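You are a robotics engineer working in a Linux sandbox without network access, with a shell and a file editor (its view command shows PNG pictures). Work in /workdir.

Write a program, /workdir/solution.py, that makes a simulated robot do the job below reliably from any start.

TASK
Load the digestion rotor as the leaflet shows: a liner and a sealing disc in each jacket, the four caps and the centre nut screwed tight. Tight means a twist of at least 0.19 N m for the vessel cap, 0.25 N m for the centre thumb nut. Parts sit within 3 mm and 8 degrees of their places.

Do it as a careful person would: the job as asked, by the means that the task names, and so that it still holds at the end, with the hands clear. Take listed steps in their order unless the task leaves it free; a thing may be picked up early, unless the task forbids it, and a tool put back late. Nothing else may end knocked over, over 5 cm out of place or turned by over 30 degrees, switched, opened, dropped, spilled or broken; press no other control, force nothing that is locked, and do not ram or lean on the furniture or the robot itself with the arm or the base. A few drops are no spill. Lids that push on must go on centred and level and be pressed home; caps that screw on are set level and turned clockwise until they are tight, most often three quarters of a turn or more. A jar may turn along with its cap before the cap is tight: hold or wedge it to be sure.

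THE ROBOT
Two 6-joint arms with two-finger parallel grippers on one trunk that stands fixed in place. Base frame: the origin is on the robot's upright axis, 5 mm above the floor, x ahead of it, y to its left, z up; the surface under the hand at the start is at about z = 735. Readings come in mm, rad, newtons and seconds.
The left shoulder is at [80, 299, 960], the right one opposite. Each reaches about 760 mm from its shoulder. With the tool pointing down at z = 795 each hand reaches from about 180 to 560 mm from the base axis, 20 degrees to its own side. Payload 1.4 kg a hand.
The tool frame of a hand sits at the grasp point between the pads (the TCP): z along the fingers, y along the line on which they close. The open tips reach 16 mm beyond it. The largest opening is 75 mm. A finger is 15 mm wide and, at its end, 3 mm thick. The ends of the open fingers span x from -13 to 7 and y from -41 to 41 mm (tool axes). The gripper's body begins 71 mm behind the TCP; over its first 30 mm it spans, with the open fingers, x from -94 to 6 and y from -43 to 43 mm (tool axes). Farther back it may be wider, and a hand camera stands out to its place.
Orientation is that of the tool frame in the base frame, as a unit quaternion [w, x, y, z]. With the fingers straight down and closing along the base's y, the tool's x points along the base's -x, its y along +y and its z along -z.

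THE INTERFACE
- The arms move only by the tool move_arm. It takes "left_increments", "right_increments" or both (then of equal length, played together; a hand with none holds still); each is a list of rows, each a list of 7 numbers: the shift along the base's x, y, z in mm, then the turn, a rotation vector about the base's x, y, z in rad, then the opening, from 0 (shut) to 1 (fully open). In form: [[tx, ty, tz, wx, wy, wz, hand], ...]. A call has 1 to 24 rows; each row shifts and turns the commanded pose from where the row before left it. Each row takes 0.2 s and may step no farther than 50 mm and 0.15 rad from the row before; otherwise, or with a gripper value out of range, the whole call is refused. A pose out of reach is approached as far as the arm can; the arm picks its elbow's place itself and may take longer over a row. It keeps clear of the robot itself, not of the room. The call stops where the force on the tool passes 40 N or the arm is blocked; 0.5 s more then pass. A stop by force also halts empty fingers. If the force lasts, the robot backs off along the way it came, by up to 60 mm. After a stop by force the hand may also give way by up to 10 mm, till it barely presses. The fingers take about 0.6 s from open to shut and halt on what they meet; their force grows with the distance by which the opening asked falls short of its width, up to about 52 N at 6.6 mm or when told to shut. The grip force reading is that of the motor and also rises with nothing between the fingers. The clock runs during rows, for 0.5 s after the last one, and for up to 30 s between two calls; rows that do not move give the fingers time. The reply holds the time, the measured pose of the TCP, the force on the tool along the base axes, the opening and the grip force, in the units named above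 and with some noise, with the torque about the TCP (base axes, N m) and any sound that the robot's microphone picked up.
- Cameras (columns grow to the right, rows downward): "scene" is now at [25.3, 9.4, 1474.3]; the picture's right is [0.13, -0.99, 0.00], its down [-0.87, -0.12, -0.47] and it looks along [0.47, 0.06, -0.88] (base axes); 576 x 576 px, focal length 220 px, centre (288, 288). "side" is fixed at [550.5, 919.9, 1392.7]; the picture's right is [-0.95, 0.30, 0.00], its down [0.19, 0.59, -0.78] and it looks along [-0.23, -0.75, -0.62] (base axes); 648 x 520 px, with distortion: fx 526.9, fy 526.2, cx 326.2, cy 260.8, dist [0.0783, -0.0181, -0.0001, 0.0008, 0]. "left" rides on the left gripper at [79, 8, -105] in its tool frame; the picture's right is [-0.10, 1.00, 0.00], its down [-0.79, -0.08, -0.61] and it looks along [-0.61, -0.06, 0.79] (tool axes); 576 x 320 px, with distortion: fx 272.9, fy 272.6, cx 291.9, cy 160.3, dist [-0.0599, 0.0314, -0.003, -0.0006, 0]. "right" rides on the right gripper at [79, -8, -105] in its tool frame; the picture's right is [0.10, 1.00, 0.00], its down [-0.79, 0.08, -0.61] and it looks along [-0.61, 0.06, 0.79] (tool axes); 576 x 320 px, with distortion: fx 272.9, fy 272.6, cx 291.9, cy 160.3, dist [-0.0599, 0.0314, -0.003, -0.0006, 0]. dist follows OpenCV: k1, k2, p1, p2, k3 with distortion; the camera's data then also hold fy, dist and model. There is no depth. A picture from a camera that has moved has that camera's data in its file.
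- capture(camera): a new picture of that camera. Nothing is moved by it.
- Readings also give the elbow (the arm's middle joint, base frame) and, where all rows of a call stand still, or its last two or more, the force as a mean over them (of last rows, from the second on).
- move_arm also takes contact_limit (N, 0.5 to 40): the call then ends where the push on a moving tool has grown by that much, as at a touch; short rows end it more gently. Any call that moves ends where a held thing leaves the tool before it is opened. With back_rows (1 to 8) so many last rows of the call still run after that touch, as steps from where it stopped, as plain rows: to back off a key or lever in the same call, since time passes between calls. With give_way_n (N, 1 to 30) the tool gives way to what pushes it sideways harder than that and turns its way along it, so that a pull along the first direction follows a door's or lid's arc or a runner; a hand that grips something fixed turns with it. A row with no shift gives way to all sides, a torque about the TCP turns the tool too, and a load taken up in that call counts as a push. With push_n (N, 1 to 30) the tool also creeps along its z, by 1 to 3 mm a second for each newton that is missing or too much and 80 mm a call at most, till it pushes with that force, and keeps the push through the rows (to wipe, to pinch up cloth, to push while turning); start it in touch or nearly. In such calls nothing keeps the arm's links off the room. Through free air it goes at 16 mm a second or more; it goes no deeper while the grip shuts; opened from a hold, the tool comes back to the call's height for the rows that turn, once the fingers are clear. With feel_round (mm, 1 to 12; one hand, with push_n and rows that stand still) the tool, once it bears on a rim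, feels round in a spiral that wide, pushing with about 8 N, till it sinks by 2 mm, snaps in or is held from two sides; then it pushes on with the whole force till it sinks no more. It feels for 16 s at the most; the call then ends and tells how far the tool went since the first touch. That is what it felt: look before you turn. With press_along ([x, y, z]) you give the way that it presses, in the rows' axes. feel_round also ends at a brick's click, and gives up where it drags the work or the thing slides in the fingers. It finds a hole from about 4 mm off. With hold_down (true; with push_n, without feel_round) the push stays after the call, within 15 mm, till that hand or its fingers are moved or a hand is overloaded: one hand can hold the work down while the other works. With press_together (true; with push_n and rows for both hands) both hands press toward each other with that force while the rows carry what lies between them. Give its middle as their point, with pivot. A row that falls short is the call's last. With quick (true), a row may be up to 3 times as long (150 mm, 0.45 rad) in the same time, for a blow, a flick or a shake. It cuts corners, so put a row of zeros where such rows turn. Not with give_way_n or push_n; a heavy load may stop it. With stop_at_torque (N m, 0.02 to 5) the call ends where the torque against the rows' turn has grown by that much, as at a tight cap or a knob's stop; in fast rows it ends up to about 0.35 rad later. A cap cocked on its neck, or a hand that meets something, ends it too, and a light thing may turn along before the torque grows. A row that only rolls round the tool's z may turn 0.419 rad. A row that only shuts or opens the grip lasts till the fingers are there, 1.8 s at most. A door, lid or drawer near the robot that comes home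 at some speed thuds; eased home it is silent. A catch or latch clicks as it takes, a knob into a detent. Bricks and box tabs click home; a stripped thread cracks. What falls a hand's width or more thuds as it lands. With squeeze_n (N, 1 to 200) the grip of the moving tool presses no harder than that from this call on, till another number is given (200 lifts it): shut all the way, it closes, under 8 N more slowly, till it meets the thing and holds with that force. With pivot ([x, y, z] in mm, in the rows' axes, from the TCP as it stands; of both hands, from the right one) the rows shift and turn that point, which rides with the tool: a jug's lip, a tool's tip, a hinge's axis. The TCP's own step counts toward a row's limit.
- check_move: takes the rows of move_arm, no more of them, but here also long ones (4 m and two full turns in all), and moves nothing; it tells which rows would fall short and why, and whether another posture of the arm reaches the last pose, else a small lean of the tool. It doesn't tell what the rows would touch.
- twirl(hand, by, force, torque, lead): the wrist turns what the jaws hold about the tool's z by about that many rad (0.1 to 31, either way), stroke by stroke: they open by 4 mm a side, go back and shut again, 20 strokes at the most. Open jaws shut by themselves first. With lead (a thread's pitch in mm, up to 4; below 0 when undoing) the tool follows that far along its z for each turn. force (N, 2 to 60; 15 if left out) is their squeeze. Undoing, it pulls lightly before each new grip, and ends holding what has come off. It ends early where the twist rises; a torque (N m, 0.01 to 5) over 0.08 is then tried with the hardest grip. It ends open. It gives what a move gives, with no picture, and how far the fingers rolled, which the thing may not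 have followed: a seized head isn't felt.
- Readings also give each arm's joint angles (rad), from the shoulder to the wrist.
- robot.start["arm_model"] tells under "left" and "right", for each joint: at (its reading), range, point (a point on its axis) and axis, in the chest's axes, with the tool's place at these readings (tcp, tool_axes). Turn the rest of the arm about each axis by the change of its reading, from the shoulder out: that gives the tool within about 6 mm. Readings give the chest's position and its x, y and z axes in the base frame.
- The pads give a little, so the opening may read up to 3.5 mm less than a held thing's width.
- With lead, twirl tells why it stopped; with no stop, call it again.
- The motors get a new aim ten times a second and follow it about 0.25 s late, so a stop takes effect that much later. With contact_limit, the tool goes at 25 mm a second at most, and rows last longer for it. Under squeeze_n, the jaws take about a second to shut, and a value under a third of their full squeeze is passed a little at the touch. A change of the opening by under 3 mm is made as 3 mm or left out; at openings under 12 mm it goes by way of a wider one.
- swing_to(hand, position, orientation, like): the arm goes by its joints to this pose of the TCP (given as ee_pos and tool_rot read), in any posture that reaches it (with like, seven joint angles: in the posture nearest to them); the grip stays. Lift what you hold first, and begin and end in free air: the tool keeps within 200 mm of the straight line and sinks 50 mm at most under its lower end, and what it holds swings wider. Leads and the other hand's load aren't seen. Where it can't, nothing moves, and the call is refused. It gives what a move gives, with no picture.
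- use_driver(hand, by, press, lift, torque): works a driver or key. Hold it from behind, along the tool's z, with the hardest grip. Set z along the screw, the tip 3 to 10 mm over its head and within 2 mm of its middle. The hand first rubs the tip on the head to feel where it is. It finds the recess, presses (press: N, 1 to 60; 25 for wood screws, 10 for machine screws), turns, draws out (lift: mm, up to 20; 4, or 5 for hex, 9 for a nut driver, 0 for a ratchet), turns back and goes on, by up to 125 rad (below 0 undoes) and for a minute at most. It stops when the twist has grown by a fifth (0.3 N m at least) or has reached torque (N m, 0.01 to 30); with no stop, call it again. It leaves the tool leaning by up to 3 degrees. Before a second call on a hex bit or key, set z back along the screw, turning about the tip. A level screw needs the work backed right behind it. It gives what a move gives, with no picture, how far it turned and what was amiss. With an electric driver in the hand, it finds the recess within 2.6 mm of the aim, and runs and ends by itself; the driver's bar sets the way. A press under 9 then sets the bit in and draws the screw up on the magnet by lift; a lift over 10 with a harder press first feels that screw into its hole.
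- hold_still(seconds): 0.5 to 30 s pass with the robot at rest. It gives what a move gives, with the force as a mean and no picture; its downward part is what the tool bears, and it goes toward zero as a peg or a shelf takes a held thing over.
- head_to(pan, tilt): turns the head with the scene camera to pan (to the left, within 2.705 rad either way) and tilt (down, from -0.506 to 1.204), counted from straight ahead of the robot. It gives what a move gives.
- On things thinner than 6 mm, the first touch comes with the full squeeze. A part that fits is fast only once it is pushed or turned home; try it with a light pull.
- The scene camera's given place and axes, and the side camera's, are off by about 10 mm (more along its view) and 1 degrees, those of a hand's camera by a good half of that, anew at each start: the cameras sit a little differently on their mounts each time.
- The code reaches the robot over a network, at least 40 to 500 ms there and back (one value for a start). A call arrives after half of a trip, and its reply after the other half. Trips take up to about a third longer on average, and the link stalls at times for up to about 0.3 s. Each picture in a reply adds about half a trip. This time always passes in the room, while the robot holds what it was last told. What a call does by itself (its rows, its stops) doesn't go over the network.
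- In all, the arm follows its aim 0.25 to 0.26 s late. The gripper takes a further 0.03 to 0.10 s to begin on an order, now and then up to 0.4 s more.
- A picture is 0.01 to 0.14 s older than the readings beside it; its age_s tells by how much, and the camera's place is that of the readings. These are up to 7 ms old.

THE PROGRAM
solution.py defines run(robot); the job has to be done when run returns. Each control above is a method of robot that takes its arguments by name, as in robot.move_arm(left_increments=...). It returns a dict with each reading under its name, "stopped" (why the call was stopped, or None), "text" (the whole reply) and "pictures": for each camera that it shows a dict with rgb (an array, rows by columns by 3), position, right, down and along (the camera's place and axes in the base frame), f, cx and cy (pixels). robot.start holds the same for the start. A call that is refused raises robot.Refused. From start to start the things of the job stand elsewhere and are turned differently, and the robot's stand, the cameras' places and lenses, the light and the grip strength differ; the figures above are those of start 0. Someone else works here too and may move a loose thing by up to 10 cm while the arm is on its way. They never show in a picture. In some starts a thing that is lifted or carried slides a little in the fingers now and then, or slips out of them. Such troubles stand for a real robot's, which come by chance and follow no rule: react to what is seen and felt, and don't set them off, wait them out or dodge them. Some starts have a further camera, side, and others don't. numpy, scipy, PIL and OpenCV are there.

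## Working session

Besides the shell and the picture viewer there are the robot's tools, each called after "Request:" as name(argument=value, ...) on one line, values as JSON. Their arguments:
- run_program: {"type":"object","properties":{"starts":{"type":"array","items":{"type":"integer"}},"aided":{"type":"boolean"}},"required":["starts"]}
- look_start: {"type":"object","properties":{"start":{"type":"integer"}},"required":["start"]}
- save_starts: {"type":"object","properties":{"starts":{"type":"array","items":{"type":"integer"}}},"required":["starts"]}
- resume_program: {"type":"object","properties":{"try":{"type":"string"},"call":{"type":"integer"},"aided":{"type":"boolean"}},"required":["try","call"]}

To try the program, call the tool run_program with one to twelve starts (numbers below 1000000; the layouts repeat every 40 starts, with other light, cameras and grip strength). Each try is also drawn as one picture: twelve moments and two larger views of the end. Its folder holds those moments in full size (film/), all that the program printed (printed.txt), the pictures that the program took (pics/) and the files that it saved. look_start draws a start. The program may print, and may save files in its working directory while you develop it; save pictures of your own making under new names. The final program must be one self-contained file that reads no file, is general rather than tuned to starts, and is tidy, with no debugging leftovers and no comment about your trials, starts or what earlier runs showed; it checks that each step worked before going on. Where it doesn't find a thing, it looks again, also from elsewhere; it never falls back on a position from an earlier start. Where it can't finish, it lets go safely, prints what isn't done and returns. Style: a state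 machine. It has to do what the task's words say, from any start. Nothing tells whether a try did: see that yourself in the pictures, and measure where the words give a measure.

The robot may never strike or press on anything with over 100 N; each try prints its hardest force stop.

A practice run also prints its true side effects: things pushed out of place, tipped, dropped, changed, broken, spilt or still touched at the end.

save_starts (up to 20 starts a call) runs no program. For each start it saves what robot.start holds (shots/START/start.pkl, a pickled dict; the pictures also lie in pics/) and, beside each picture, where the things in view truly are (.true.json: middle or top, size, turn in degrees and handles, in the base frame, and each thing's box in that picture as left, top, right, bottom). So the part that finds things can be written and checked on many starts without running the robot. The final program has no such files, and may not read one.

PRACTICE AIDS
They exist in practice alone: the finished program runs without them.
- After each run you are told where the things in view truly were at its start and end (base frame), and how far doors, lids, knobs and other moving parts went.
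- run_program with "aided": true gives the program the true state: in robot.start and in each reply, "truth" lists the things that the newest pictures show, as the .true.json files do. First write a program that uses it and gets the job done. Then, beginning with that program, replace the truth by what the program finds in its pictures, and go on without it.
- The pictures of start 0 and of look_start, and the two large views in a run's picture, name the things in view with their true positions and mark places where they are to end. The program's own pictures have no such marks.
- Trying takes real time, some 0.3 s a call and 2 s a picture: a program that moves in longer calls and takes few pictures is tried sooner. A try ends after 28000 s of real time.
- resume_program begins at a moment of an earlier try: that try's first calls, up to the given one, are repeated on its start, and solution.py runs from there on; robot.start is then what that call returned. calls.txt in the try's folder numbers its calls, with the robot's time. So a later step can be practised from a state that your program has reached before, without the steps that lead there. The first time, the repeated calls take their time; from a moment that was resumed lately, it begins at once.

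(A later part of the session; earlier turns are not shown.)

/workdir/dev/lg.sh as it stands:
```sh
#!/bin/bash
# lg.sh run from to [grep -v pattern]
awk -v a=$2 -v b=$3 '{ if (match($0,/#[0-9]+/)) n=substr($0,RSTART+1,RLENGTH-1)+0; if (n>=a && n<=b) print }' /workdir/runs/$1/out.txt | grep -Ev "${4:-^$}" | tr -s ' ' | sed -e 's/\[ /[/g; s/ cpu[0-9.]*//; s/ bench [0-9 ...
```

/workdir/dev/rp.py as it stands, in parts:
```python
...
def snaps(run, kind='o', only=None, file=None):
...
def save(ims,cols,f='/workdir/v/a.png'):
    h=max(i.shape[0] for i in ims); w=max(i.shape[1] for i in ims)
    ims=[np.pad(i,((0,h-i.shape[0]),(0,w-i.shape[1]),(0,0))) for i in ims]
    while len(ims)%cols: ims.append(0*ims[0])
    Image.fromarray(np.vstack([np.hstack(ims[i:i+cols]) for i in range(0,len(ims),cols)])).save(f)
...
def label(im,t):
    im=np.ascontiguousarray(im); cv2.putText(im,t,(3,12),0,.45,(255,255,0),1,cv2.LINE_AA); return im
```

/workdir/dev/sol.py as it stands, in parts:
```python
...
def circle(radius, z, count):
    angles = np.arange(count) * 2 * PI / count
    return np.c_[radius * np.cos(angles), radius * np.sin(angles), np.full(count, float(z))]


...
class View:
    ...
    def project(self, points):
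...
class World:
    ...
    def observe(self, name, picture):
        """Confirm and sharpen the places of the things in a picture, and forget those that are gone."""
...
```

```bash
cd /workdir && dev/lg.sh 045_start217 14 42 '^     #' | cut -c1-220 | grep -v "found missing" | head -30; echo ...; dev/lg.sh 045_start217 502 552 '^     #' | cut -c1-200 | grep -v "found missing"
```

```text
 #14 look left rotor [405.9 145.8] -1.436 r95 s95 j99 c97 d86 d74 n98
== #14 t39 w36 search
 #16 look scene rotor [406.1 145.8] -1.437 r73 s94 j90 j87 j82 j84 c100 c99 c100 c99 d100 d97 d100 l98 l99 l99 l72
 #18 look left rotor [406.4 145.5] -1.436 j99 j99
 #20 look left rotor [405.6 145.7] -1.436 r98 j94 j99 j97 d99 d86 l85 l63
 FLIPPED
 #23 look right rotor [405.6 145.7] -1.436 !l[799. -330.]
 #25 look scene rotor [405.8 145.6] -1.436 r73 s94 j89 j86 j80 j82 c100 c99 c100 c100 d97 d99 d100 l98 l99 l96
 found liner[495. 510. -0.] s0.91 lean0 missing ['sealing disc']
 #27 look left rotor [406. 145.7] -1.436
 #29 look left rotor [406.2 145.9] -1.435 j99
 #31 look left rotor [406.3 145.7] -1.435 j99 j99
 #33 look left rotor [406.3 145.8] -1.435 j99 j100 d100 l87
 #35 look left rotor [406.4 145.8] -1.435 j99 d99 l95 l96 l93
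 #37 look left rotor [406.4 145.8] -1.435 j97 j99 d100 l94 l92
 #40 look left rotor [406.3 145.8] -1.435 j93 j100 j100 j94 d100 l95 l91 n100 l73
 found sealing disc[181. 270. 9.] s0.76 lean56 missing []
 #42 look left rotor [406. 145.9] -1.434 r96 j83 j100 j98 d99 d100 d88 l97 n99 !d[181. 270.]
 found sealing disc[169. 269. 0.] s0.94 lean0 missing []
== #42 t90 w94 choose
...
 #502 look left rotor [405.9 144. ] -1.437 r85 s99 j92 j86 j89 d100
 SEATED disc True -0.0 0.1 0.1 lean 1.2 sup 1.00
== #502 t890 w1210 choose
 #503 look scene rotor [406.2 143.9] -1.437 r80 s93 j83 j79 j86 c100 c99 c100 c100
== #503 t890 w1211 search sealing disc 9 [439.6 187.7 830.6] left cost 0.5 tilt 0.10 yaw 0.00 
 #505 look scene rotor [406.2 143.9] -1.435 r81 s92 j81 j78 j86 j85 c99 c99 c100 c100
 #507 look left rotor [406.6 144.2] -1.441 r93 s98 j100 j93 j93 j93
 #509 look left rotor [406.7 144.5] -1.433 r89 j88 j91
 #511 look left rotor [406.8 144.7] -1.432 r100
 #513 look left rotor [406.3 144.9] -1.442 r92 j93 j99 j92 j94
 #515 look left rotor [406.8 144.2] -1.438 r93 s96 j94 j93 j99 j96
 #517 look left rotor [406.8 143.9] -1.437 r93 s97 j89 j95 j94 j98 c100
 #519 look left rotor [406.7 143.8] -1.438 r92 s96 j95 c100
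 #521 look left rotor [406.3 144.1] -1.438 r90 s98 j91 c100 c100 n98
 #523 look left rotor [406.6 144. ] -1.439 r92 s97 j93 j97 c100 c100
 #528 look right rotor [406.6 144. ] -1.439
 found sealing disc[169. 267. -0.] s0.94 lean0 missing []
 #530 look right rotor [406.6 144. ] -1.439 d84
== #530 t939 w1257 choose
 #531 look scene rotor [406.5 143.9] -1.439 c99 c100
== #531 t939 w1265 approach sealing disc 17 [169.2 267.4 734.2] left cost 29.8 tilt -0.60 yaw 0.00 
 #535 look left rotor [406.6 144. ] -1.439 n61 !d[169. 267.] GONE d
== #535 t957 w1279 choose
 #536 look scene rotor [406.5 144.1] -1.438 r78 s91 j82 j66 j84 j85 c99 c99 c100 c100
== #536 t957 w1280 search sealing disc 17 [169.2 267.4 -0. ] left cost 29.8 tilt -0.60 yaw 0.00 
 #538 look scene rotor [406.4 144. ] -1.436 r80 s92 j81 j78 j86 j85 c99 c99 c100 c100
 found sealing disc[241. 289. -0.] s1.00 lean0 missing []
 #540 look left rotor [406.2 144.1] -1.437 r95 j100 n99 d100
== #540 t966 w1287 choose
 #541 look scene rotor [406.3 144. ] -1.435 r79 s93 j80 j78 j85 j85 c100 c99 c100 c100 d99
== #541 t966 w1290 approach sealing disc 17 [242.7 289.6 734.1] right cost 1.5 tilt 0.60 yaw 1.44 
 #545 look right rotor [406.2 144. ] -1.435 d86
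== #545 t982 w1302 grasp sealing disc 17 [242.4 289.7 734.1] right cost 1.5 tilt 0.60 yaw 1.44 
 #547 look right rotor [406.3 144. ] -1.435 d74
== #550 t988 w1308 carry sealing disc 17 [243.8 288.5 769.6] right cost 1.5 tilt 0.60 yaw 1.44 
== #552 t995 w1316 align sealing disc 17 [370.6 97.4 858.3] right cost 1.5 tilt 0.60 yaw 0.92 
```

```bash
cd /workdir/dev; cat > f4.py <<'EOF'
from rp import *
ims=[]
for run,ns in (('045_start217',[3,4,5,16,25,35,37,40,42,528,530]),):
    for n,j,(name,pic,a,k,tr) in snaps(run,'o',ns):
        W=j.world; v=W.observe(name,pic); P=np.array([181,271,W.bench.p[2]+18])
        c=np.clip(v.project(P).astype(int),0,[575,575 if name=='scene' else 319]); im=np.pad(pic['rgb'],((60,60),(60,60),(0,0)))[c[1]:c[1]+120,c[0]:c[0]+120]
        im=cv2.resize((255*(im/255.)**.7).astype(np.uint8),None,fx=3,fy=3,interpolation=cv2.INTER_CUBIC)
        for u in v.project(P+circle(16.5,0,16)): cv2.circle(im,tuple(((u-c+60.5)*3).astype(int).tolist()),1,(0,255,0),-1)
        ims.append(label(im,str(n)))
save(ims,5)
EOF
python f4.py; grep -c . ../runs/045_start217/out.txt; ls ../runs | grep -E "start(17|57|97|137)$"
```

```text
1408
030_start97
```

View /workdir/v/a.png

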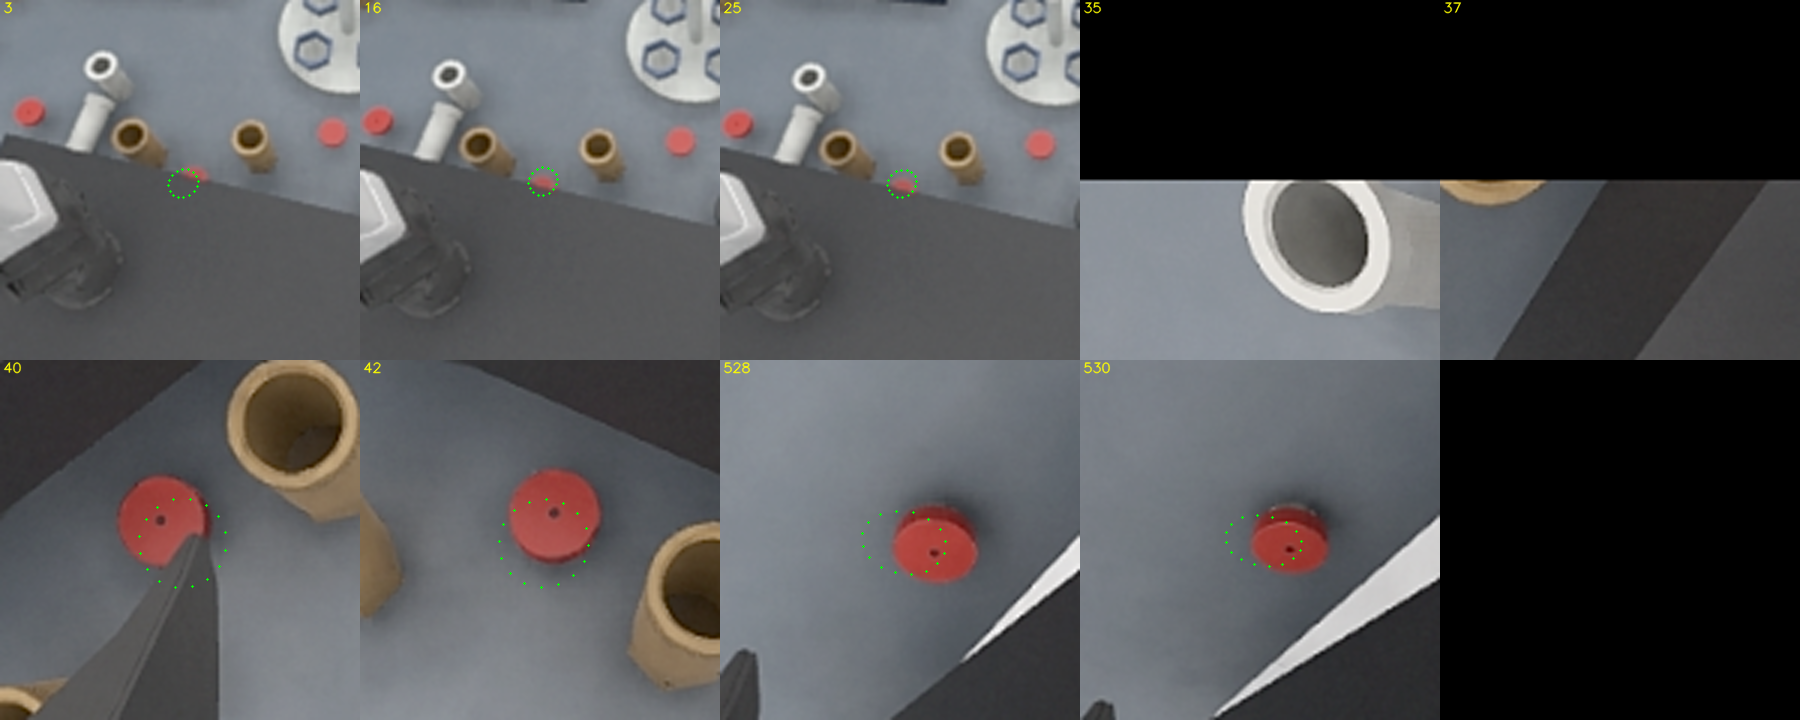

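Request:
run_program(starts=[57,137,177,224,225,226,227,228,229,230,231,232])

```text
start 57: the program ran to its end; ended at 2073 s after 1050 calls; force stops 0; side effects: none; picture: runs/046_start57/film.png
truly, at the start (base frame, mm): pressure jacket middle [228.0, 206.0, 777.0], turned -48.0 degrees; sample liner middle [503.0, 506.0, 773.0], turned -160.0 degrees; sealing disc middle [218.0, 491.0, 746.0], turned -113.0 degrees; pressure jacket middle [200.0, 332.0, 777.0], turned -143.0 degrees; sample liner middle [542.0, 399.0, 773.0], turned -146.0 degrees; sealing disc middle [300.0, 38.0, 746.0], turned 13.0 degrees; pressure jacket middle [379.0, 600.0, 777.0], turned -103.0 degrees; sample liner middle [206.0, 420.0, 753.0], turned 96.0 degrees; sealing disc middle [275.0, 130.0, 746.0], turned 89.0 degrees; pressure jacket middle [278.0, 625.0, 777.0], turned -63.0 degrees; sample liner middle [274.0, 402.0, 773.0], turned 159.0 degrees; sealing disc middle [181.0, 271.0, 746.0], turned 7.0 degrees; rotor shield middle [484.0, -79.0, 749.0], turned -167.0 degrees; vessel cap middle [334.0, -103.0, 756.0], turned -133.0 degrees; vessel cap middle [380.0, -368.0, 756.0], turned 137.0 degrees; vessel cap middle [497.0, -242.0, 756.0], turned -81.0 degrees
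truly, at the end (base frame, mm): pressure jacket middle [449.0, 190.0, 793.0], turned -25.0 degrees; sample liner middle [458.0, 113.0, 807.0], turned 146.0 degrees; sealing disc middle [449.0, 190.0, 843.0], turned 163.0 degrees; pressure jacket middle [380.0, 105.0, 793.0], turned 95.0 degrees; sample liner middle [371.0, 182.0, 807.0], turned -170.0 degrees; sealing disc middle [458.0, 113.0, 843.0], turned 51.0 degrees; pressure jacket middle [458.0, 113.0, 793.0], turned -146.0 degrees; sample liner middle [381.0, 105.0, 807.0], turned 168.0 degrees; sealing disc middle [371.0, 182.0, 843.0], turned 123.0 degrees; pressure jacket middle [372.0, 182.0, 793.0], turned -145.0 degrees; sample liner middle [449.0, 190.0, 807.0], turned 149.0 degrees; sealing disc middle [381.0, 105.0, 843.0], turned -135.0 degrees; rotor shield middle [415.0, 147.0, 873.0], turned -114.0 degrees; vessel cap middle [458.0, 113.0, 841.0], turned -106.0 degrees; vessel cap middle [380.0, 105.0, 841.0], turned -156.0 degrees; vessel cap middle [449.0, 190.0, 841.0], turned -46.0 degrees
t2073 w2980 n1050 [4, 4, 4, 4, 1, 1] 5 survey1 search5 choose56 inspec4 approa43 grasp19 carry18 align19 insert19 releas18 check18 set_do1 drag8 recove8 screw5 finish1 report1

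start 137: the program ran to its end; ended at 1360 s after 644 calls; force stops 0; side effects: none; picture: runs/046_start137/film.png
truly, at the start (base frame, mm): pressure jacket middle [228.0, 206.0, 784.0], turned -48.0 degrees; sample liner middle [503.0, 506.0, 780.0], turned -160.0 degrees; sealing disc middle [218.0, 491.0, 753.0], turned -113.0 degrees; pressure jacket middle [200.0, 332.0, 784.0], turned -143.0 degrees; sample liner middle [542.0, 399.0, 780.0], turned -146.0 degrees; sealing disc middle [300.0, 38.0, 753.0], turned 13.0 degrees; pressure jacket middle [379.0, 600.0, 784.0], turned -103.0 degrees; sample liner middle [209.0, 422.0, 760.0], turned 95.0 degrees; sealing disc middle [275.0, 130.0, 753.0], turned 89.0 degrees; pressure jacket middle [278.0, 625.0, 784.0], turned -63.0 degrees; sample liner middle [274.0, 402.0, 780.0], turned 159.0 degrees; sealing disc middle [181.0, 271.0, 753.0], turned 7.0 degrees; rotor shield middle [484.0, -79.0, 756.0], turned -167.0 degrees; vessel cap middle [334.0, -103.0, 763.0], turned -133.0 degrees; vessel cap middle [380.0, -368.0, 763.0], turned 137.0 degrees; vessel cap middle [497.0, -242.0, 763.0], turned -81.0 degrees
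truly, at the end (base frame, mm): pressure jacket middle [449.0, 191.0, 800.0], turned -24.0 degrees; sample liner middle [372.0, 181.0, 814.0], turned 147.0 degrees; sealing disc middle [448.0, 191.0, 850.0], turned 165.0 degrees; pressure jacket middle [382.0, 103.0, 800.0], turned 98.0 degrees; sample liner middle [382.0, 103.0, 814.0], turned -131.0 degrees; sealing disc middle [458.0, 113.0, 850.0], turned 43.0 degrees; pressure jacket middle [372.0, 180.0, 800.0], turned 157.0 degrees; sample liner middle [448.0, 191.0, 814.0], turned -168.0 degrees; sealing disc middle [372.0, 181.0, 850.0], turned 127.0 degrees; pressure jacket middle [458.0, 113.0, 800.0], turned -142.0 degrees; sample liner middle [458.0, 113.0, 814.0], turned 55.0 degrees; sealing disc middle [181.0, 271.0, 753.0], turned 7.0 degrees; rotor shield middle [484.0, -79.0, 756.0], turned -167.0 degrees; vessel cap middle [334.0, -103.0, 763.0], turned -133.0 degrees; vessel cap middle [380.0, -368.0, 763.0], turned 137.0 degrees; vessel cap middle [497.0, -242.0, 763.0], turned -81.0 degrees
t1360 w1571 n644 [4, 4, 3, 0, 0, 0] 0 survey1 search5 choose57 inspec4 approa43 grasp12 carry11 align11 insert11 releas11 check11 set_do1 drag9 recove13 finish1 report1

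start 177: the program ran to its end; ended at 2397 s after 1272 calls; force stops 0; side effects: none; picture: runs/046_start177/film.png
truly, at the start (base frame, mm): pressure jacket middle [228.0, 206.0, 772.0], turned -48.0 degrees; sample liner middle [503.0, 506.0, 768.0], turned -160.0 degrees; sealing disc middle [218.0, 491.0, 741.0], turned -113.0 degrees; pressure jacket middle [200.0, 332.0, 772.0], turned -143.0 degrees; sample liner middle [542.0, 399.0, 768.0], turned -146.0 degrees; sealing disc middle [300.0, 38.0, 741.0], turned 13.0 degrees; pressure jacket middle [379.0, 600.0, 772.0], turned -103.0 degrees; sample liner middle [212.0, 415.0, 747.0], turned 95.0 degrees; sealing disc middle [275.0, 130.0, 741.0], turned 89.0 degrees; pressure jacket middle [278.0, 625.0, 772.0], turned -63.0 degrees; sample liner middle [274.0, 402.0, 768.0], turned 159.0 degrees; sealing disc middle [181.0, 271.0, 741.0], turned 7.0 degrees; rotor shield middle [484.0, -79.0, 744.0], turned -167.0 degrees; vessel cap middle [334.0, -103.0, 751.0], turned -133.0 degrees; vessel cap middle [380.0, -368.0, 751.0], turned 137.0 degrees; vessel cap middle [497.0, -242.0, 751.0], turned -81.0 degrees
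truly, at the end (base frame, mm): pressure jacket middle [459.0, 113.0, 788.0], turned -25.0 degrees; sample liner middle [448.0, 191.0, 802.0], turned 65.0 degrees; sealing disc middle [458.0, 114.0, 838.0], turned 132.0 degrees; pressure jacket middle [449.0, 190.0, 788.0], turned -24.0 degrees; sample liner middle [371.0, 180.0, 802.0], turned -165.0 degrees; sealing disc middle [381.0, 103.0, 838.0], turned 16.0 degrees; pressure jacket middle [382.0, 103.0, 788.0], turned -85.0 degrees; sample liner middle [381.0, 103.0, 802.0], turned 124.0 degrees; sealing disc middle [372.0, 180.0, 838.0], turned 162.0 degrees; pressure jacket middle [371.0, 180.0, 788.0], turned -144.0 degrees; sample liner middle [458.0, 113.0, 802.0], turned 105.0 degrees; sealing disc middle [448.0, 191.0, 838.0], turned 99.0 degrees; rotor shield middle [414.0, 147.0, 868.0], turned -119.0 degrees; vessel cap middle [459.0, 113.0, 836.0], turned -106.0 degrees; vessel cap middle [382.0, 103.0, 836.0], turned -157.0 degrees; vessel cap middle [371.0, 180.0, 836.0], turned -67.0 degrees
t2397 w3405 n1272 [4, 4, 4, 4, 1, 1] 5 survey1 search7 choose89 drag16 recove16 inspec5 approa66 grasp35 carry30 align29 insert19 releas18 check18 set_do15 screw5 finish1 report1

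start 224: the program ran to its end; ended at 1647 s after 811 calls; force stops 0; side effects: none; picture: runs/046_start224/film.png
truly, at the start (base frame, mm): pressure jacket middle [288.0, 11.0, 787.0], turned -75.0 degrees; sample liner middle [572.0, 424.0, 783.0], turned 4.0 degrees; sealing disc middle [252.0, 278.0, 756.0], turned -6.0 degrees; pressure jacket middle [362.0, 288.0, 787.0], turned -26.0 degrees; sample liner middle [299.0, 187.0, 783.0], turned 24.0 degrees; sealing disc middle [592.0, 85.0, 756.0], turned 162.0 degrees; pressure jacket middle [232.0, 173.0, 787.0], turned -162.0 degrees; sample liner middle [417.0, 354.0, 783.0], turned 11.0 degrees; sealing disc middle [284.0, -70.0, 756.0], turned -70.0 degrees; pressure jacket middle [428.0, 181.0, 787.0], turned -155.0 degrees; sample liner middle [580.0, -10.0, 783.0], turned -109.0 degrees; sealing disc middle [211.0, -254.0, 756.0], turned -144.0 degrees; rotor shield middle [426.0, -204.0, 759.0], turned -6.0 degrees; vessel cap middle [417.0, -465.0, 766.0], turned 163.0 degrees; vessel cap middle [661.0, -227.0, 766.0], turned 33.0 degrees; vessel cap middle [652.0, -90.0, 766.0], turned -129.0 degrees
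truly, at the end (base frame, mm): pressure jacket middle [389.0, 63.0, 803.0], turned -96.0 degrees; sample liner middle [461.0, -20.0, 817.0], turned -42.0 degrees; sealing disc middle [461.0, -20.0, 853.0], turned 24.0 degrees; pressure jacket middle [383.0, -14.0, 803.0], turned -156.0 degrees; sample liner middle [383.0, -14.0, 817.0], turned 3.0 degrees; sealing disc middle [467.0, 57.0, 853.0], turned 122.0 degrees; pressure jacket middle [461.0, -20.0, 803.0], turned 84.0 degrees; sample liner middle [389.0, 63.0, 817.0], turned -38.0 degrees; sealing disc middle [384.0, -14.0, 853.0], turned -72.0 degrees; pressure jacket middle [467.0, 58.0, 803.0], turned -96.0 degrees; sample liner middle [467.0, 57.0, 817.0], turned -121.0 degrees; sealing disc middle [389.0, 63.0, 853.0], turned 33.0 degrees; rotor shield middle [426.0, 21.0, 883.0], turned 61.0 degrees; vessel cap middle [383.0, -14.0, 851.0], turned -115.0 degrees; vessel cap middle [389.0, 63.0, 851.0], turned 26.0 degrees; vessel cap middle [461.0, -20.0, 851.0], turned -49.0 degrees
t1646 w2480 n811 [4, 4, 4, 4, 1, 1] 5 survey1 search1 choose20 inspec4 approa19 grasp19 carry19 align19 insert18 releas18 check18 set_do1 screw5 finish1 report1

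start 225: the program ran to its end; ended at 1537 s after 950 calls; force stops 0; side effects: none; picture: runs/046_start225/film.png
truly, at the start (base frame, mm): pressure jacket middle [473.0, 180.0, 784.0], turned -5.0 degrees; sample liner middle [592.0, 500.0, 780.0], turned -147.0 degrees; sealing disc middle [384.0, 336.0, 753.0], turned -148.0 degrees; pressure jacket middle [522.0, 251.0, 784.0], turned 118.0 degrees; sample liner middle [537.0, 342.0, 780.0], turned 24.0 degrees; sealing disc middle [697.0, 221.0, 753.0], turned 162.0 degrees; pressure jacket middle [401.0, 231.0, 784.0], turned 116.0 degrees; sample liner middle [665.0, 88.0, 780.0], turned 9.0 degrees; sealing disc middle [352.0, 173.0, 753.0], turned 176.0 degrees; pressure jacket middle [491.0, 474.0, 784.0], turned 15.0 degrees; sample liner middle [365.0, -11.0, 780.0], turned -51.0 degrees; sealing disc middle [281.0, -205.0, 753.0], turned -52.0 degrees; rotor shield middle [507.0, -160.0, 756.0], turned -100.0 degrees; vessel cap middle [349.0, -130.0, 763.0], turned -44.0 degrees; vessel cap middle [684.0, -143.0, 763.0], turned -164.0 degrees; vessel cap middle [429.0, -285.0, 763.0], turned -148.0 degrees
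truly, at the end (base frame, mm): pressure jacket middle [476.0, 9.0, 800.0], turned 18.0 degrees; sample liner middle [566.0, 72.0, 814.0], turned 139.0 degrees; sealing disc middle [490.0, 85.0, 850.0], turned 155.0 degrees; pressure jacket middle [489.0, 86.0, 800.0], turned 78.0 degrees; sample liner middle [476.0, 9.0, 814.0], turned 27.0 degrees; sealing disc middle [566.0, 72.0, 850.0], turned 111.0 degrees; pressure jacket middle [553.0, -5.0, 800.0], turned 138.0 degrees; sample liner middle [553.0, -5.0, 814.0], turned -12.0 degrees; sealing disc middle [476.0, 9.0, 850.0], turned 146.0 degrees; pressure jacket middle [566.0, 72.0, 800.0], turned -41.0 degrees; sample liner middle [489.0, 85.0, 814.0], turned -64.0 degrees; sealing disc middle [553.0, -5.0, 850.0], turned -71.0 degrees; rotor shield middle [522.0, 41.0, 880.0], turned -36.0 degrees; vessel cap middle [489.0, 86.0, 848.0], turned -15.0 degrees; vessel cap middle [566.0, 72.0, 848.0], turned -128.0 degrees; vessel cap middle [476.0, 9.0, 848.0], turned -105.0 degrees
t1537 w2486 n950 [4, 4, 4, 4, 1, 1] 5 survey1 search1 choose20 inspec4 approa19 grasp19 carry18 align19 insert19 releas18 check18 set_do1 screw5 finish1 report1

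start 226: the program ran to its end; ended at 1464 s after 853 calls; force stops 0; side effects: none; picture: runs/046_start226/film.png
truly, at the start (base frame, mm): pressure jacket middle [273.0, 366.0, 771.0], turned -81.0 degrees; sample liner middle [291.0, 445.0, 767.0], turned 47.0 degrees; sealing disc middle [360.0, 387.0, 740.0], turned -3.0 degrees; pressure jacket middle [578.0, 540.0, 771.0], turned -113.0 degrees; sample liner middle [615.0, 254.0, 767.0], turned -20.0 degrees; sealing disc middle [306.0, 280.0, 740.0], turned 99.0 degrees; pressure jacket middle [397.0, 326.0, 771.0], turned -13.0 degrees; sample liner middle [490.0, 236.0, 767.0], turned 100.0 degrees; sealing disc middle [628.0, 113.0, 740.0], turned -24.0 degrees; pressure jacket middle [615.0, 401.0, 771.0], turned 128.0 degrees; sample liner middle [264.0, 219.0, 767.0], turned 118.0 degrees; sealing disc middle [350.0, 209.0, 740.0], turned 100.0 degrees; rotor shield middle [482.0, -97.0, 743.0], turned -93.0 degrees; vessel cap middle [330.0, -1.0, 750.0], turned -107.0 degrees; vessel cap middle [300.0, -127.0, 750.0], turned 170.0 degrees; vessel cap middle [686.0, -18.0, 750.0], turned 67.0 degrees
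truly, at the end (base frame, mm): pressure jacket middle [517.0, 57.0, 787.0], turned -152.0 degrees; sample liner middle [439.0, 135.0, 801.0], turned -45.0 degrees; sealing disc middle [439.0, 134.0, 837.0], turned -60.0 degrees; pressure jacket middle [517.0, 135.0, 787.0], turned 28.0 degrees; sample liner middle [440.0, 57.0, 801.0], turned 25.0 degrees; sealing disc middle [517.0, 135.0, 837.0], turned 138.0 degrees; pressure jacket middle [439.0, 135.0, 787.0], turned -32.0 degrees; sample liner middle [517.0, 57.0, 801.0], turned 74.0 degrees; sealing disc middle [440.0, 57.0, 837.0], turned 33.0 degrees; pressure jacket middle [439.0, 57.0, 787.0], turned 148.0 degrees; sample liner middle [517.0, 135.0, 801.0], turned 127.0 degrees; sealing disc middle [517.0, 58.0, 837.0], turned 85.0 degrees; rotor shield middle [479.0, 96.0, 867.0], turned -101.0 degrees; vessel cap middle [517.0, 57.0, 835.0], turned -87.0 degrees; vessel cap middle [439.0, 135.0, 835.0], turned -147.0 degrees; vessel cap middle [517.0, 135.0, 835.0], turned 151.0 degrees
t1464 w2285 n853 [4, 4, 4, 4, 1, 1] 5 survey1 search3 choose26 inspec4 approa23 grasp22 carry19 align22 insert22 releas18 check18 recove1 set_do3 screw5 finish1 report1

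start 227: the program ran to its end; ended at 1501 s after 858 calls; force stops 0; side effects: none; picture: runs/046_start227/film.png
truly, at the start (base frame, mm): pressure jacket middle [440.0, 419.0, 777.0], turned -94.0 degrees; sample liner middle [414.0, 302.0, 773.0], turned -93.0 degrees; sealing disc middle [245.0, -73.0, 746.0], turned -134.0 degrees; pressure jacket middle [365.0, 204.0, 777.0], turned -140.0 degrees; sample liner middle [294.0, 355.0, 773.0], turned 174.0 degrees; sealing disc middle [390.0, 137.0, 746.0], turned 155.0 degrees; pressure jacket middle [202.0, 247.0, 777.0], turned -94.0 degrees; sample liner middle [570.0, -14.0, 773.0], turned 154.0 degrees; sealing disc middle [259.0, 266.0, 746.0], turned -96.0 degrees; pressure jacket middle [348.0, 292.0, 777.0], turned -91.0 degrees; sample liner middle [567.0, 197.0, 773.0], turned -14.0 degrees; sealing disc middle [217.0, -179.0, 746.0], turned 170.0 degrees; rotor shield middle [615.0, -183.0, 749.0], turned 177.0 degrees; vessel cap middle [451.0, -323.0, 756.0], turned 145.0 degrees; vessel cap middle [319.0, -281.0, 756.0], turned -92.0 degrees; vessel cap middle [551.0, -353.0, 756.0], turned 147.0 degrees
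truly, at the end (base frame, mm): pressure jacket middle [389.0, 46.0, 793.0], turned -152.0 degrees; sample liner middle [390.0, 46.0, 807.0], turned -138.0 degrees; sealing disc middle [390.0, 46.0, 843.0], turned -96.0 degrees; pressure jacket middle [466.0, -33.0, 793.0], turned -153.0 degrees; sample liner middle [466.0, -33.0, 807.0], turned 93.0 degrees; sealing disc middle [466.0, -33.0, 843.0], turned 137.0 degrees; pressure jacket middle [388.0, -32.0, 793.0], turned -32.0 degrees; sample liner middle [388.0, -32.0, 807.0], turned 160.0 degrees; sealing disc middle [467.0, 45.0, 843.0], turned -6.0 degrees; pressure jacket middle [467.0, 45.0, 793.0], turned -93.0 degrees; sample liner middle [467.0, 45.0, 807.0], turned -102.0 degrees; sealing disc middle [388.0, -32.0, 843.0], turned 96.0 degrees; rotor shield middle [428.0, 7.0, 873.0], turned 164.0 degrees; vessel cap middle [466.0, -33.0, 841.0], turned 151.0 degrees; vessel cap middle [389.0, 46.0, 841.0], turned 2.0 degrees; vessel cap middle [388.0, -32.0, 841.0], turned -164.0 degrees
t1501 w2242 n858 [4, 4, 4, 4, 1, 1] 5 survey1 search2 choose22 inspec6 approa20 grasp20 carry19 align19 insert19 releas18 check18 set_do1 recove1 screw5 finish1 report1

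start 228: the program ran to its end; ended at 1463 s after 872 calls; force stops 0; side effects: none; picture: runs/046_start228/film.png
truly, at the start (base frame, mm): pressure jacket middle [351.0, -86.0, 779.0], turned 57.0 degrees; sample liner middle [331.0, 192.0, 775.0], turned -61.0 degrees; sealing disc middle [264.0, 200.0, 748.0], turned -120.0 degrees; pressure jacket middle [371.0, 38.0, 779.0], turned 142.0 degrees; sample liner middle [519.0, 469.0, 775.0], turned 53.0 degrees; sealing disc middle [652.0, -69.0, 748.0], turned -26.0 degrees; pressure jacket middle [649.0, 136.0, 779.0], turned 5.0 degrees; sample liner middle [402.0, 295.0, 775.0], turned 142.0 degrees; sealing disc middle [496.0, 202.0, 748.0], turned 102.0 degrees; pressure jacket middle [630.0, 3.0, 779.0], turned -8.0 degrees; sample liner middle [661.0, 345.0, 775.0], turned 114.0 degrees; sealing disc middle [382.0, -249.0, 748.0], turned -121.0 degrees; rotor shield middle [614.0, -220.0, 751.0], turned -95.0 degrees; vessel cap middle [430.0, -477.0, 758.0], turned -173.0 degrees; vessel cap middle [550.0, -434.0, 758.0], turned 153.0 degrees; vessel cap middle [337.0, -381.0, 758.0], turned 140.0 degrees
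truly, at the end (base frame, mm): pressure jacket middle [465.0, -71.0, 795.0], turned 88.0 degrees; sample liner middle [466.0, 7.0, 809.0], turned -88.0 degrees; sealing disc middle [543.0, 6.0, 845.0], turned -157.0 degrees; pressure jacket middle [465.0, 7.0, 795.0], turned 147.0 degrees; sample liner middle [543.0, 6.0, 809.0], turned -22.0 degrees; sealing disc middle [542.0, -72.0, 845.0], turned -17.0 degrees; pressure jacket middle [542.0, -72.0, 795.0], turned -91.0 degrees; sample liner middle [465.0, -71.0, 809.0], turned 147.0 degrees; sealing disc middle [466.0, 7.0, 845.0], turned 80.0 degrees; pressure jacket middle [543.0, 6.0, 795.0], turned -32.0 degrees; sample liner middle [542.0, -72.0, 809.0], turned 74.0 degrees; sealing disc middle [465.0, -71.0, 845.0], turned -91.0 degrees; rotor shield middle [503.0, -33.0, 875.0], turned -103.0 degrees; vessel cap middle [542.0, -72.0, 843.0], turned -151.0 degrees; vessel cap middle [465.0, -71.0, 843.0], turned -164.0 degrees; vessel cap middle [465.0, 7.0, 843.0], turned 146.0 degrees
t1463 w2359 n872 [4, 4, 4, 4, 1, 1] 5 survey1 search2 choose22 inspec4 approa20 grasp20 carry18 align18 insert18 releas18 check18 set_do2 screw5 finish1 report1

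start 229: the program ran to its end; ended at 1274 s after 804 calls; force stops 0; side effects: none; picture: runs/046_start229/film.png
truly, at the start (base frame, mm): pressure jacket middle [318.0, 310.0, 780.0], turned -108.0 degrees; sample liner middle [521.0, 485.0, 776.0], turned 45.0 degrees; sealing disc middle [369.0, 201.0, 749.0], turned -165.0 degrees; pressure jacket middle [284.0, 1.0, 780.0], turned 173.0 degrees; sample liner middle [260.0, 191.0, 776.0], turned -96.0 degrees; sealing disc middle [238.0, 397.0, 749.0], turned 97.0 degrees; pressure jacket middle [337.0, 389.0, 780.0], turned -33.0 degrees; sample liner middle [288.0, 97.0, 776.0], turned -160.0 degrees; sealing disc middle [430.0, -124.0, 749.0], turned -91.0 degrees; pressure jacket middle [325.0, 499.0, 780.0], turned -103.0 degrees; sample liner middle [500.0, -67.0, 776.0], turned -9.0 degrees; sealing disc middle [342.0, -247.0, 749.0], turned -69.0 degrees; rotor shield middle [709.0, -113.0, 752.0], turned 101.0 degrees; vessel cap middle [481.0, -414.0, 759.0], turned 64.0 degrees; vessel cap middle [349.0, -172.0, 759.0], turned 131.0 degrees; vessel cap middle [586.0, -445.0, 759.0], turned -104.0 degrees
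truly, at the end (base frame, mm): pressure jacket middle [470.0, 101.0, 796.0], turned -83.0 degrees; sample liner middle [470.0, 101.0, 810.0], turned -52.0 degrees; sealing disc middle [394.0, 91.0, 846.0], turned -156.0 degrees; pressure jacket middle [393.0, 91.0, 796.0], turned -144.0 degrees; sample liner middle [481.0, 24.0, 810.0], turned -53.0 degrees; sealing disc middle [470.0, 101.0, 846.0], turned 35.0 degrees; pressure jacket middle [482.0, 24.0, 796.0], turned -83.0 degrees; sample liner middle [394.0, 91.0, 810.0], turned -142.0 degrees; sealing disc middle [481.0, 24.0, 846.0], turned -39.0 degrees; pressure jacket middle [404.0, 14.0, 796.0], turned 95.0 degrees; sample liner middle [404.0, 14.0, 810.0], turned 18.0 degrees; sealing disc middle [404.0, 14.0, 846.0], turned -77.0 degrees; rotor shield middle [437.0, 58.0, 876.0], turned 93.0 degrees; vessel cap middle [482.0, 24.0, 844.0], turned 75.0 degrees; vessel cap middle [404.0, 14.0, 844.0], turned 142.0 degrees; vessel cap middle [393.0, 91.0, 844.0], turned -45.0 degrees
t1274 w2114 n804 [4, 4, 4, 4, 1, 1] 5 survey1 search3 choose22 inspec4 approa19 grasp19 carry19 align19 insert18 releas18 check18 set_do1 screw5 finish1 report1

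start 230: the program ran to its end; ended at 1382 s after 717 calls; force stops 0; side effects: none; picture: runs/046_start230/film.png
truly, at the start (base frame, mm): pressure jacket middle [251.0, 281.0, 780.0], turned -173.0 degrees; sample liner middle [348.0, 279.0, 776.0], turned 63.0 degrees; sealing disc middle [282.0, 39.0, 749.0], turned 18.0 degrees; pressure jacket middle [247.0, 398.0, 780.0], turned -165.0 degrees; sample liner middle [414.0, 378.0, 776.0], turned 124.0 degrees; sealing disc middle [485.0, -3.0, 749.0], turned -122.0 degrees; pressure jacket middle [345.0, 616.0, 780.0], turned -64.0 degrees; sample liner middle [435.0, 311.0, 776.0], turned 42.0 degrees; sealing disc middle [316.0, 350.0, 749.0], turned -108.0 degrees; pressure jacket middle [410.0, 464.0, 780.0], turned -43.0 degrees; sample liner middle [595.0, 268.0, 776.0], turned 1.0 degrees; sealing disc middle [377.0, -153.0, 749.0], turned 166.0 degrees; rotor shield middle [653.0, -24.0, 752.0], turned -69.0 degrees; vessel cap middle [416.0, -347.0, 759.0], turned -23.0 degrees; vessel cap middle [289.0, -132.0, 759.0], turned -104.0 degrees; vessel cap middle [390.0, -61.0, 759.0], turned -147.0 degrees
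truly, at the end (base frame, mm): pressure jacket middle [405.0, 111.0, 796.0], turned 24.0 degrees; sample liner middle [489.0, 183.0, 810.0], turned 80.0 degrees; sealing disc middle [411.0, 189.0, 846.0], turned 42.0 degrees; pressure jacket middle [489.0, 183.0, 796.0], turned 144.0 degrees; sample liner middle [411.0, 189.0, 810.0], turned 60.0 degrees; sealing disc middle [488.0, 183.0, 846.0], turned -83.0 degrees; pressure jacket middle [483.0, 105.0, 796.0], turned -156.0 degrees; sample liner middle [483.0, 106.0, 810.0], turned 5.0 degrees; sealing disc middle [405.0, 111.0, 846.0], turned -134.0 degrees; pressure jacket middle [411.0, 189.0, 796.0], turned -96.0 degrees; sample liner middle [406.0, 111.0, 810.0], turned 37.0 degrees; sealing disc middle [483.0, 106.0, 846.0], turned -171.0 degrees; rotor shield middle [448.0, 147.0, 877.0], turned -13.0 degrees; vessel cap middle [405.0, 111.0, 844.0], turned 31.0 degrees; vessel cap middle [483.0, 105.0, 844.0], turned -73.0 degrees; vessel cap middle [411.0, 189.0, 844.0], turned -121.0 degrees
t1382 w2133 n717 [4, 4, 4, 4, 1, 1] 5 survey1 search1 choose19 inspec4 approa18 grasp18 carry18 align18 insert18 releas18 check18 screw5 finish1 report1

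start 231: the program ran to its end; ended at 1366 s after 808 calls; force stops 0; side effects: none; picture: runs/046_start231/film.png
truly, at the start (base frame, mm): pressure jacket middle [340.0, 593.0, 785.0], turned 144.0 degrees; sample liner middle [376.0, 436.0, 781.0], turned 4.0 degrees; sealing disc middle [580.0, 293.0, 754.0], turned -124.0 degrees; pressure jacket middle [270.0, 256.0, 785.0], turned 1.0 degrees; sample liner middle [441.0, 305.0, 781.0], turned -88.0 degrees; sealing disc middle [325.0, 481.0, 754.0], turned 30.0 degrees; pressure jacket middle [238.0, 439.0, 785.0], turned 15.0 degrees; sample liner middle [305.0, 192.0, 781.0], turned -144.0 degrees; sealing disc middle [668.0, 66.0, 754.0], turned 109.0 degrees; pressure jacket middle [559.0, 433.0, 785.0], turned 129.0 degrees; sample liner middle [534.0, 547.0, 781.0], turned 159.0 degrees; sealing disc middle [305.0, 91.0, 754.0], turned -82.0 degrees; rotor shield middle [571.0, -47.0, 757.0], turned -82.0 degrees; vessel cap middle [367.0, -191.0, 764.0], turned -107.0 degrees; vessel cap middle [619.0, -327.0, 764.0], turned 41.0 degrees; vessel cap middle [552.0, -224.0, 764.0], turned -151.0 degrees
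truly, at the end (base frame, mm): pressure jacket middle [433.0, 186.0, 801.0], turned 40.0 degrees; sample liner middle [526.0, 127.0, 815.0], turned -34.0 degrees; sealing disc middle [450.0, 109.0, 851.0], turned -105.0 degrees; pressure jacket middle [509.0, 203.0, 801.0], turned 40.0 degrees; sample liner middle [432.0, 186.0, 815.0], turned -122.0 degrees; sealing disc middle [432.0, 185.0, 851.0], turned -27.0 degrees; pressure jacket middle [526.0, 127.0, 801.0], turned -19.0 degrees; sample liner middle [509.0, 203.0, 815.0], turned -104.0 degrees; sealing disc middle [526.0, 127.0, 851.0], turned 73.0 degrees; pressure jacket middle [449.0, 110.0, 801.0], turned 161.0 degrees; sample liner middle [449.0, 110.0, 815.0], turned 179.0 degrees; sealing disc middle [509.0, 203.0, 851.0], turned -8.0 degrees; rotor shield middle [479.0, 156.0, 882.0], turned -36.0 degrees; vessel cap middle [433.0, 186.0, 849.0], turned -56.0 degrees; vessel cap middle [526.0, 127.0, 849.0], turned 113.0 degrees; vessel cap middle [509.0, 203.0, 849.0], turned -50.0 degrees
t1366 w2160 n808 [4, 4, 4, 4, 1, 1] 5 survey1 search1 choose21 approa20 grasp20 set_do2 inspec4 carry18 align18 insert18 releas18 check18 screw5 finish1 report1

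start 232: the program ran to its end; ended at 1264 s after 772 calls; force stops 0; side effects: none; picture: runs/046_start232/film.png
truly, at the start (base frame, mm): pressure jacket middle [450.0, 390.0, 788.0], turned 72.0 degrees; sample liner middle [364.0, 137.0, 784.0], turned 45.0 degrees; sealing disc middle [243.0, 23.0, 757.0], turned 20.0 degrees; pressure jacket middle [288.0, 160.0, 788.0], turned 145.0 degrees; sample liner middle [552.0, 361.0, 784.0], turned 107.0 degrees; sealing disc middle [378.0, 267.0, 757.0], turned -125.0 degrees; pressure jacket middle [661.0, 208.0, 788.0], turned 59.0 degrees; sample liner middle [441.0, 130.0, 784.0], turned 81.0 degrees; sealing disc middle [595.0, -112.0, 757.0], turned -46.0 degrees; pressure jacket middle [331.0, 68.0, 788.0], turned 25.0 degrees; sample liner middle [588.0, -29.0, 784.0], turned 42.0 degrees; sealing disc middle [286.0, -121.0, 757.0], turned 94.0 degrees; rotor shield middle [515.0, -311.0, 760.0], turned 77.0 degrees; vessel cap middle [396.0, -524.0, 767.0], turned 104.0 degrees; vessel cap middle [508.0, -460.0, 767.0], turned -57.0 degrees; vessel cap middle [199.0, -224.0, 767.0], turned 70.0 degrees
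truly, at the end (base frame, mm): pressure jacket middle [416.0, -41.0, 804.0], turned 17.0 degrees; sample liner middle [402.0, -118.0, 818.0], turned 15.0 degrees; sealing disc middle [402.0, -118.0, 854.0], turned -24.0 degrees; pressure jacket middle [402.0, -118.0, 804.0], turned 139.0 degrees; sample liner middle [416.0, -41.0, 818.0], turned 46.0 degrees; sealing disc middle [416.0, -41.0, 854.0], turned -162.0 degrees; pressure jacket middle [479.0, -132.0, 804.0], turned -102.0 degrees; sample liner middle [479.0, -132.0, 818.0], turned 118.0 degrees; sealing disc middle [478.0, -132.0, 854.0], turned -124.0 degrees; pressure jacket middle [493.0, -55.0, 804.0], turned 18.0 degrees; sample liner middle [493.0, -56.0, 818.0], turned 2.0 degrees; sealing disc middle [493.0, -56.0, 854.0], turned 55.0 degrees; rotor shield middle [447.0, -87.0, 885.0], turned 69.0 degrees; vessel cap middle [402.0, -118.0, 852.0], turned 168.0 degrees; vessel cap middle [493.0, -55.0, 852.0], turned -12.0 degrees; vessel cap middle [416.0, -41.0, 852.0], turned -147.0 degrees
t1264 w1989 n772 [4, 4, 4, 4, 1, 1] 5 survey1 search1 choose20 inspec3 approa19 grasp19 carry18 align18 insert18 releas18 check18 set_do1 screw5 finish1 report1
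```

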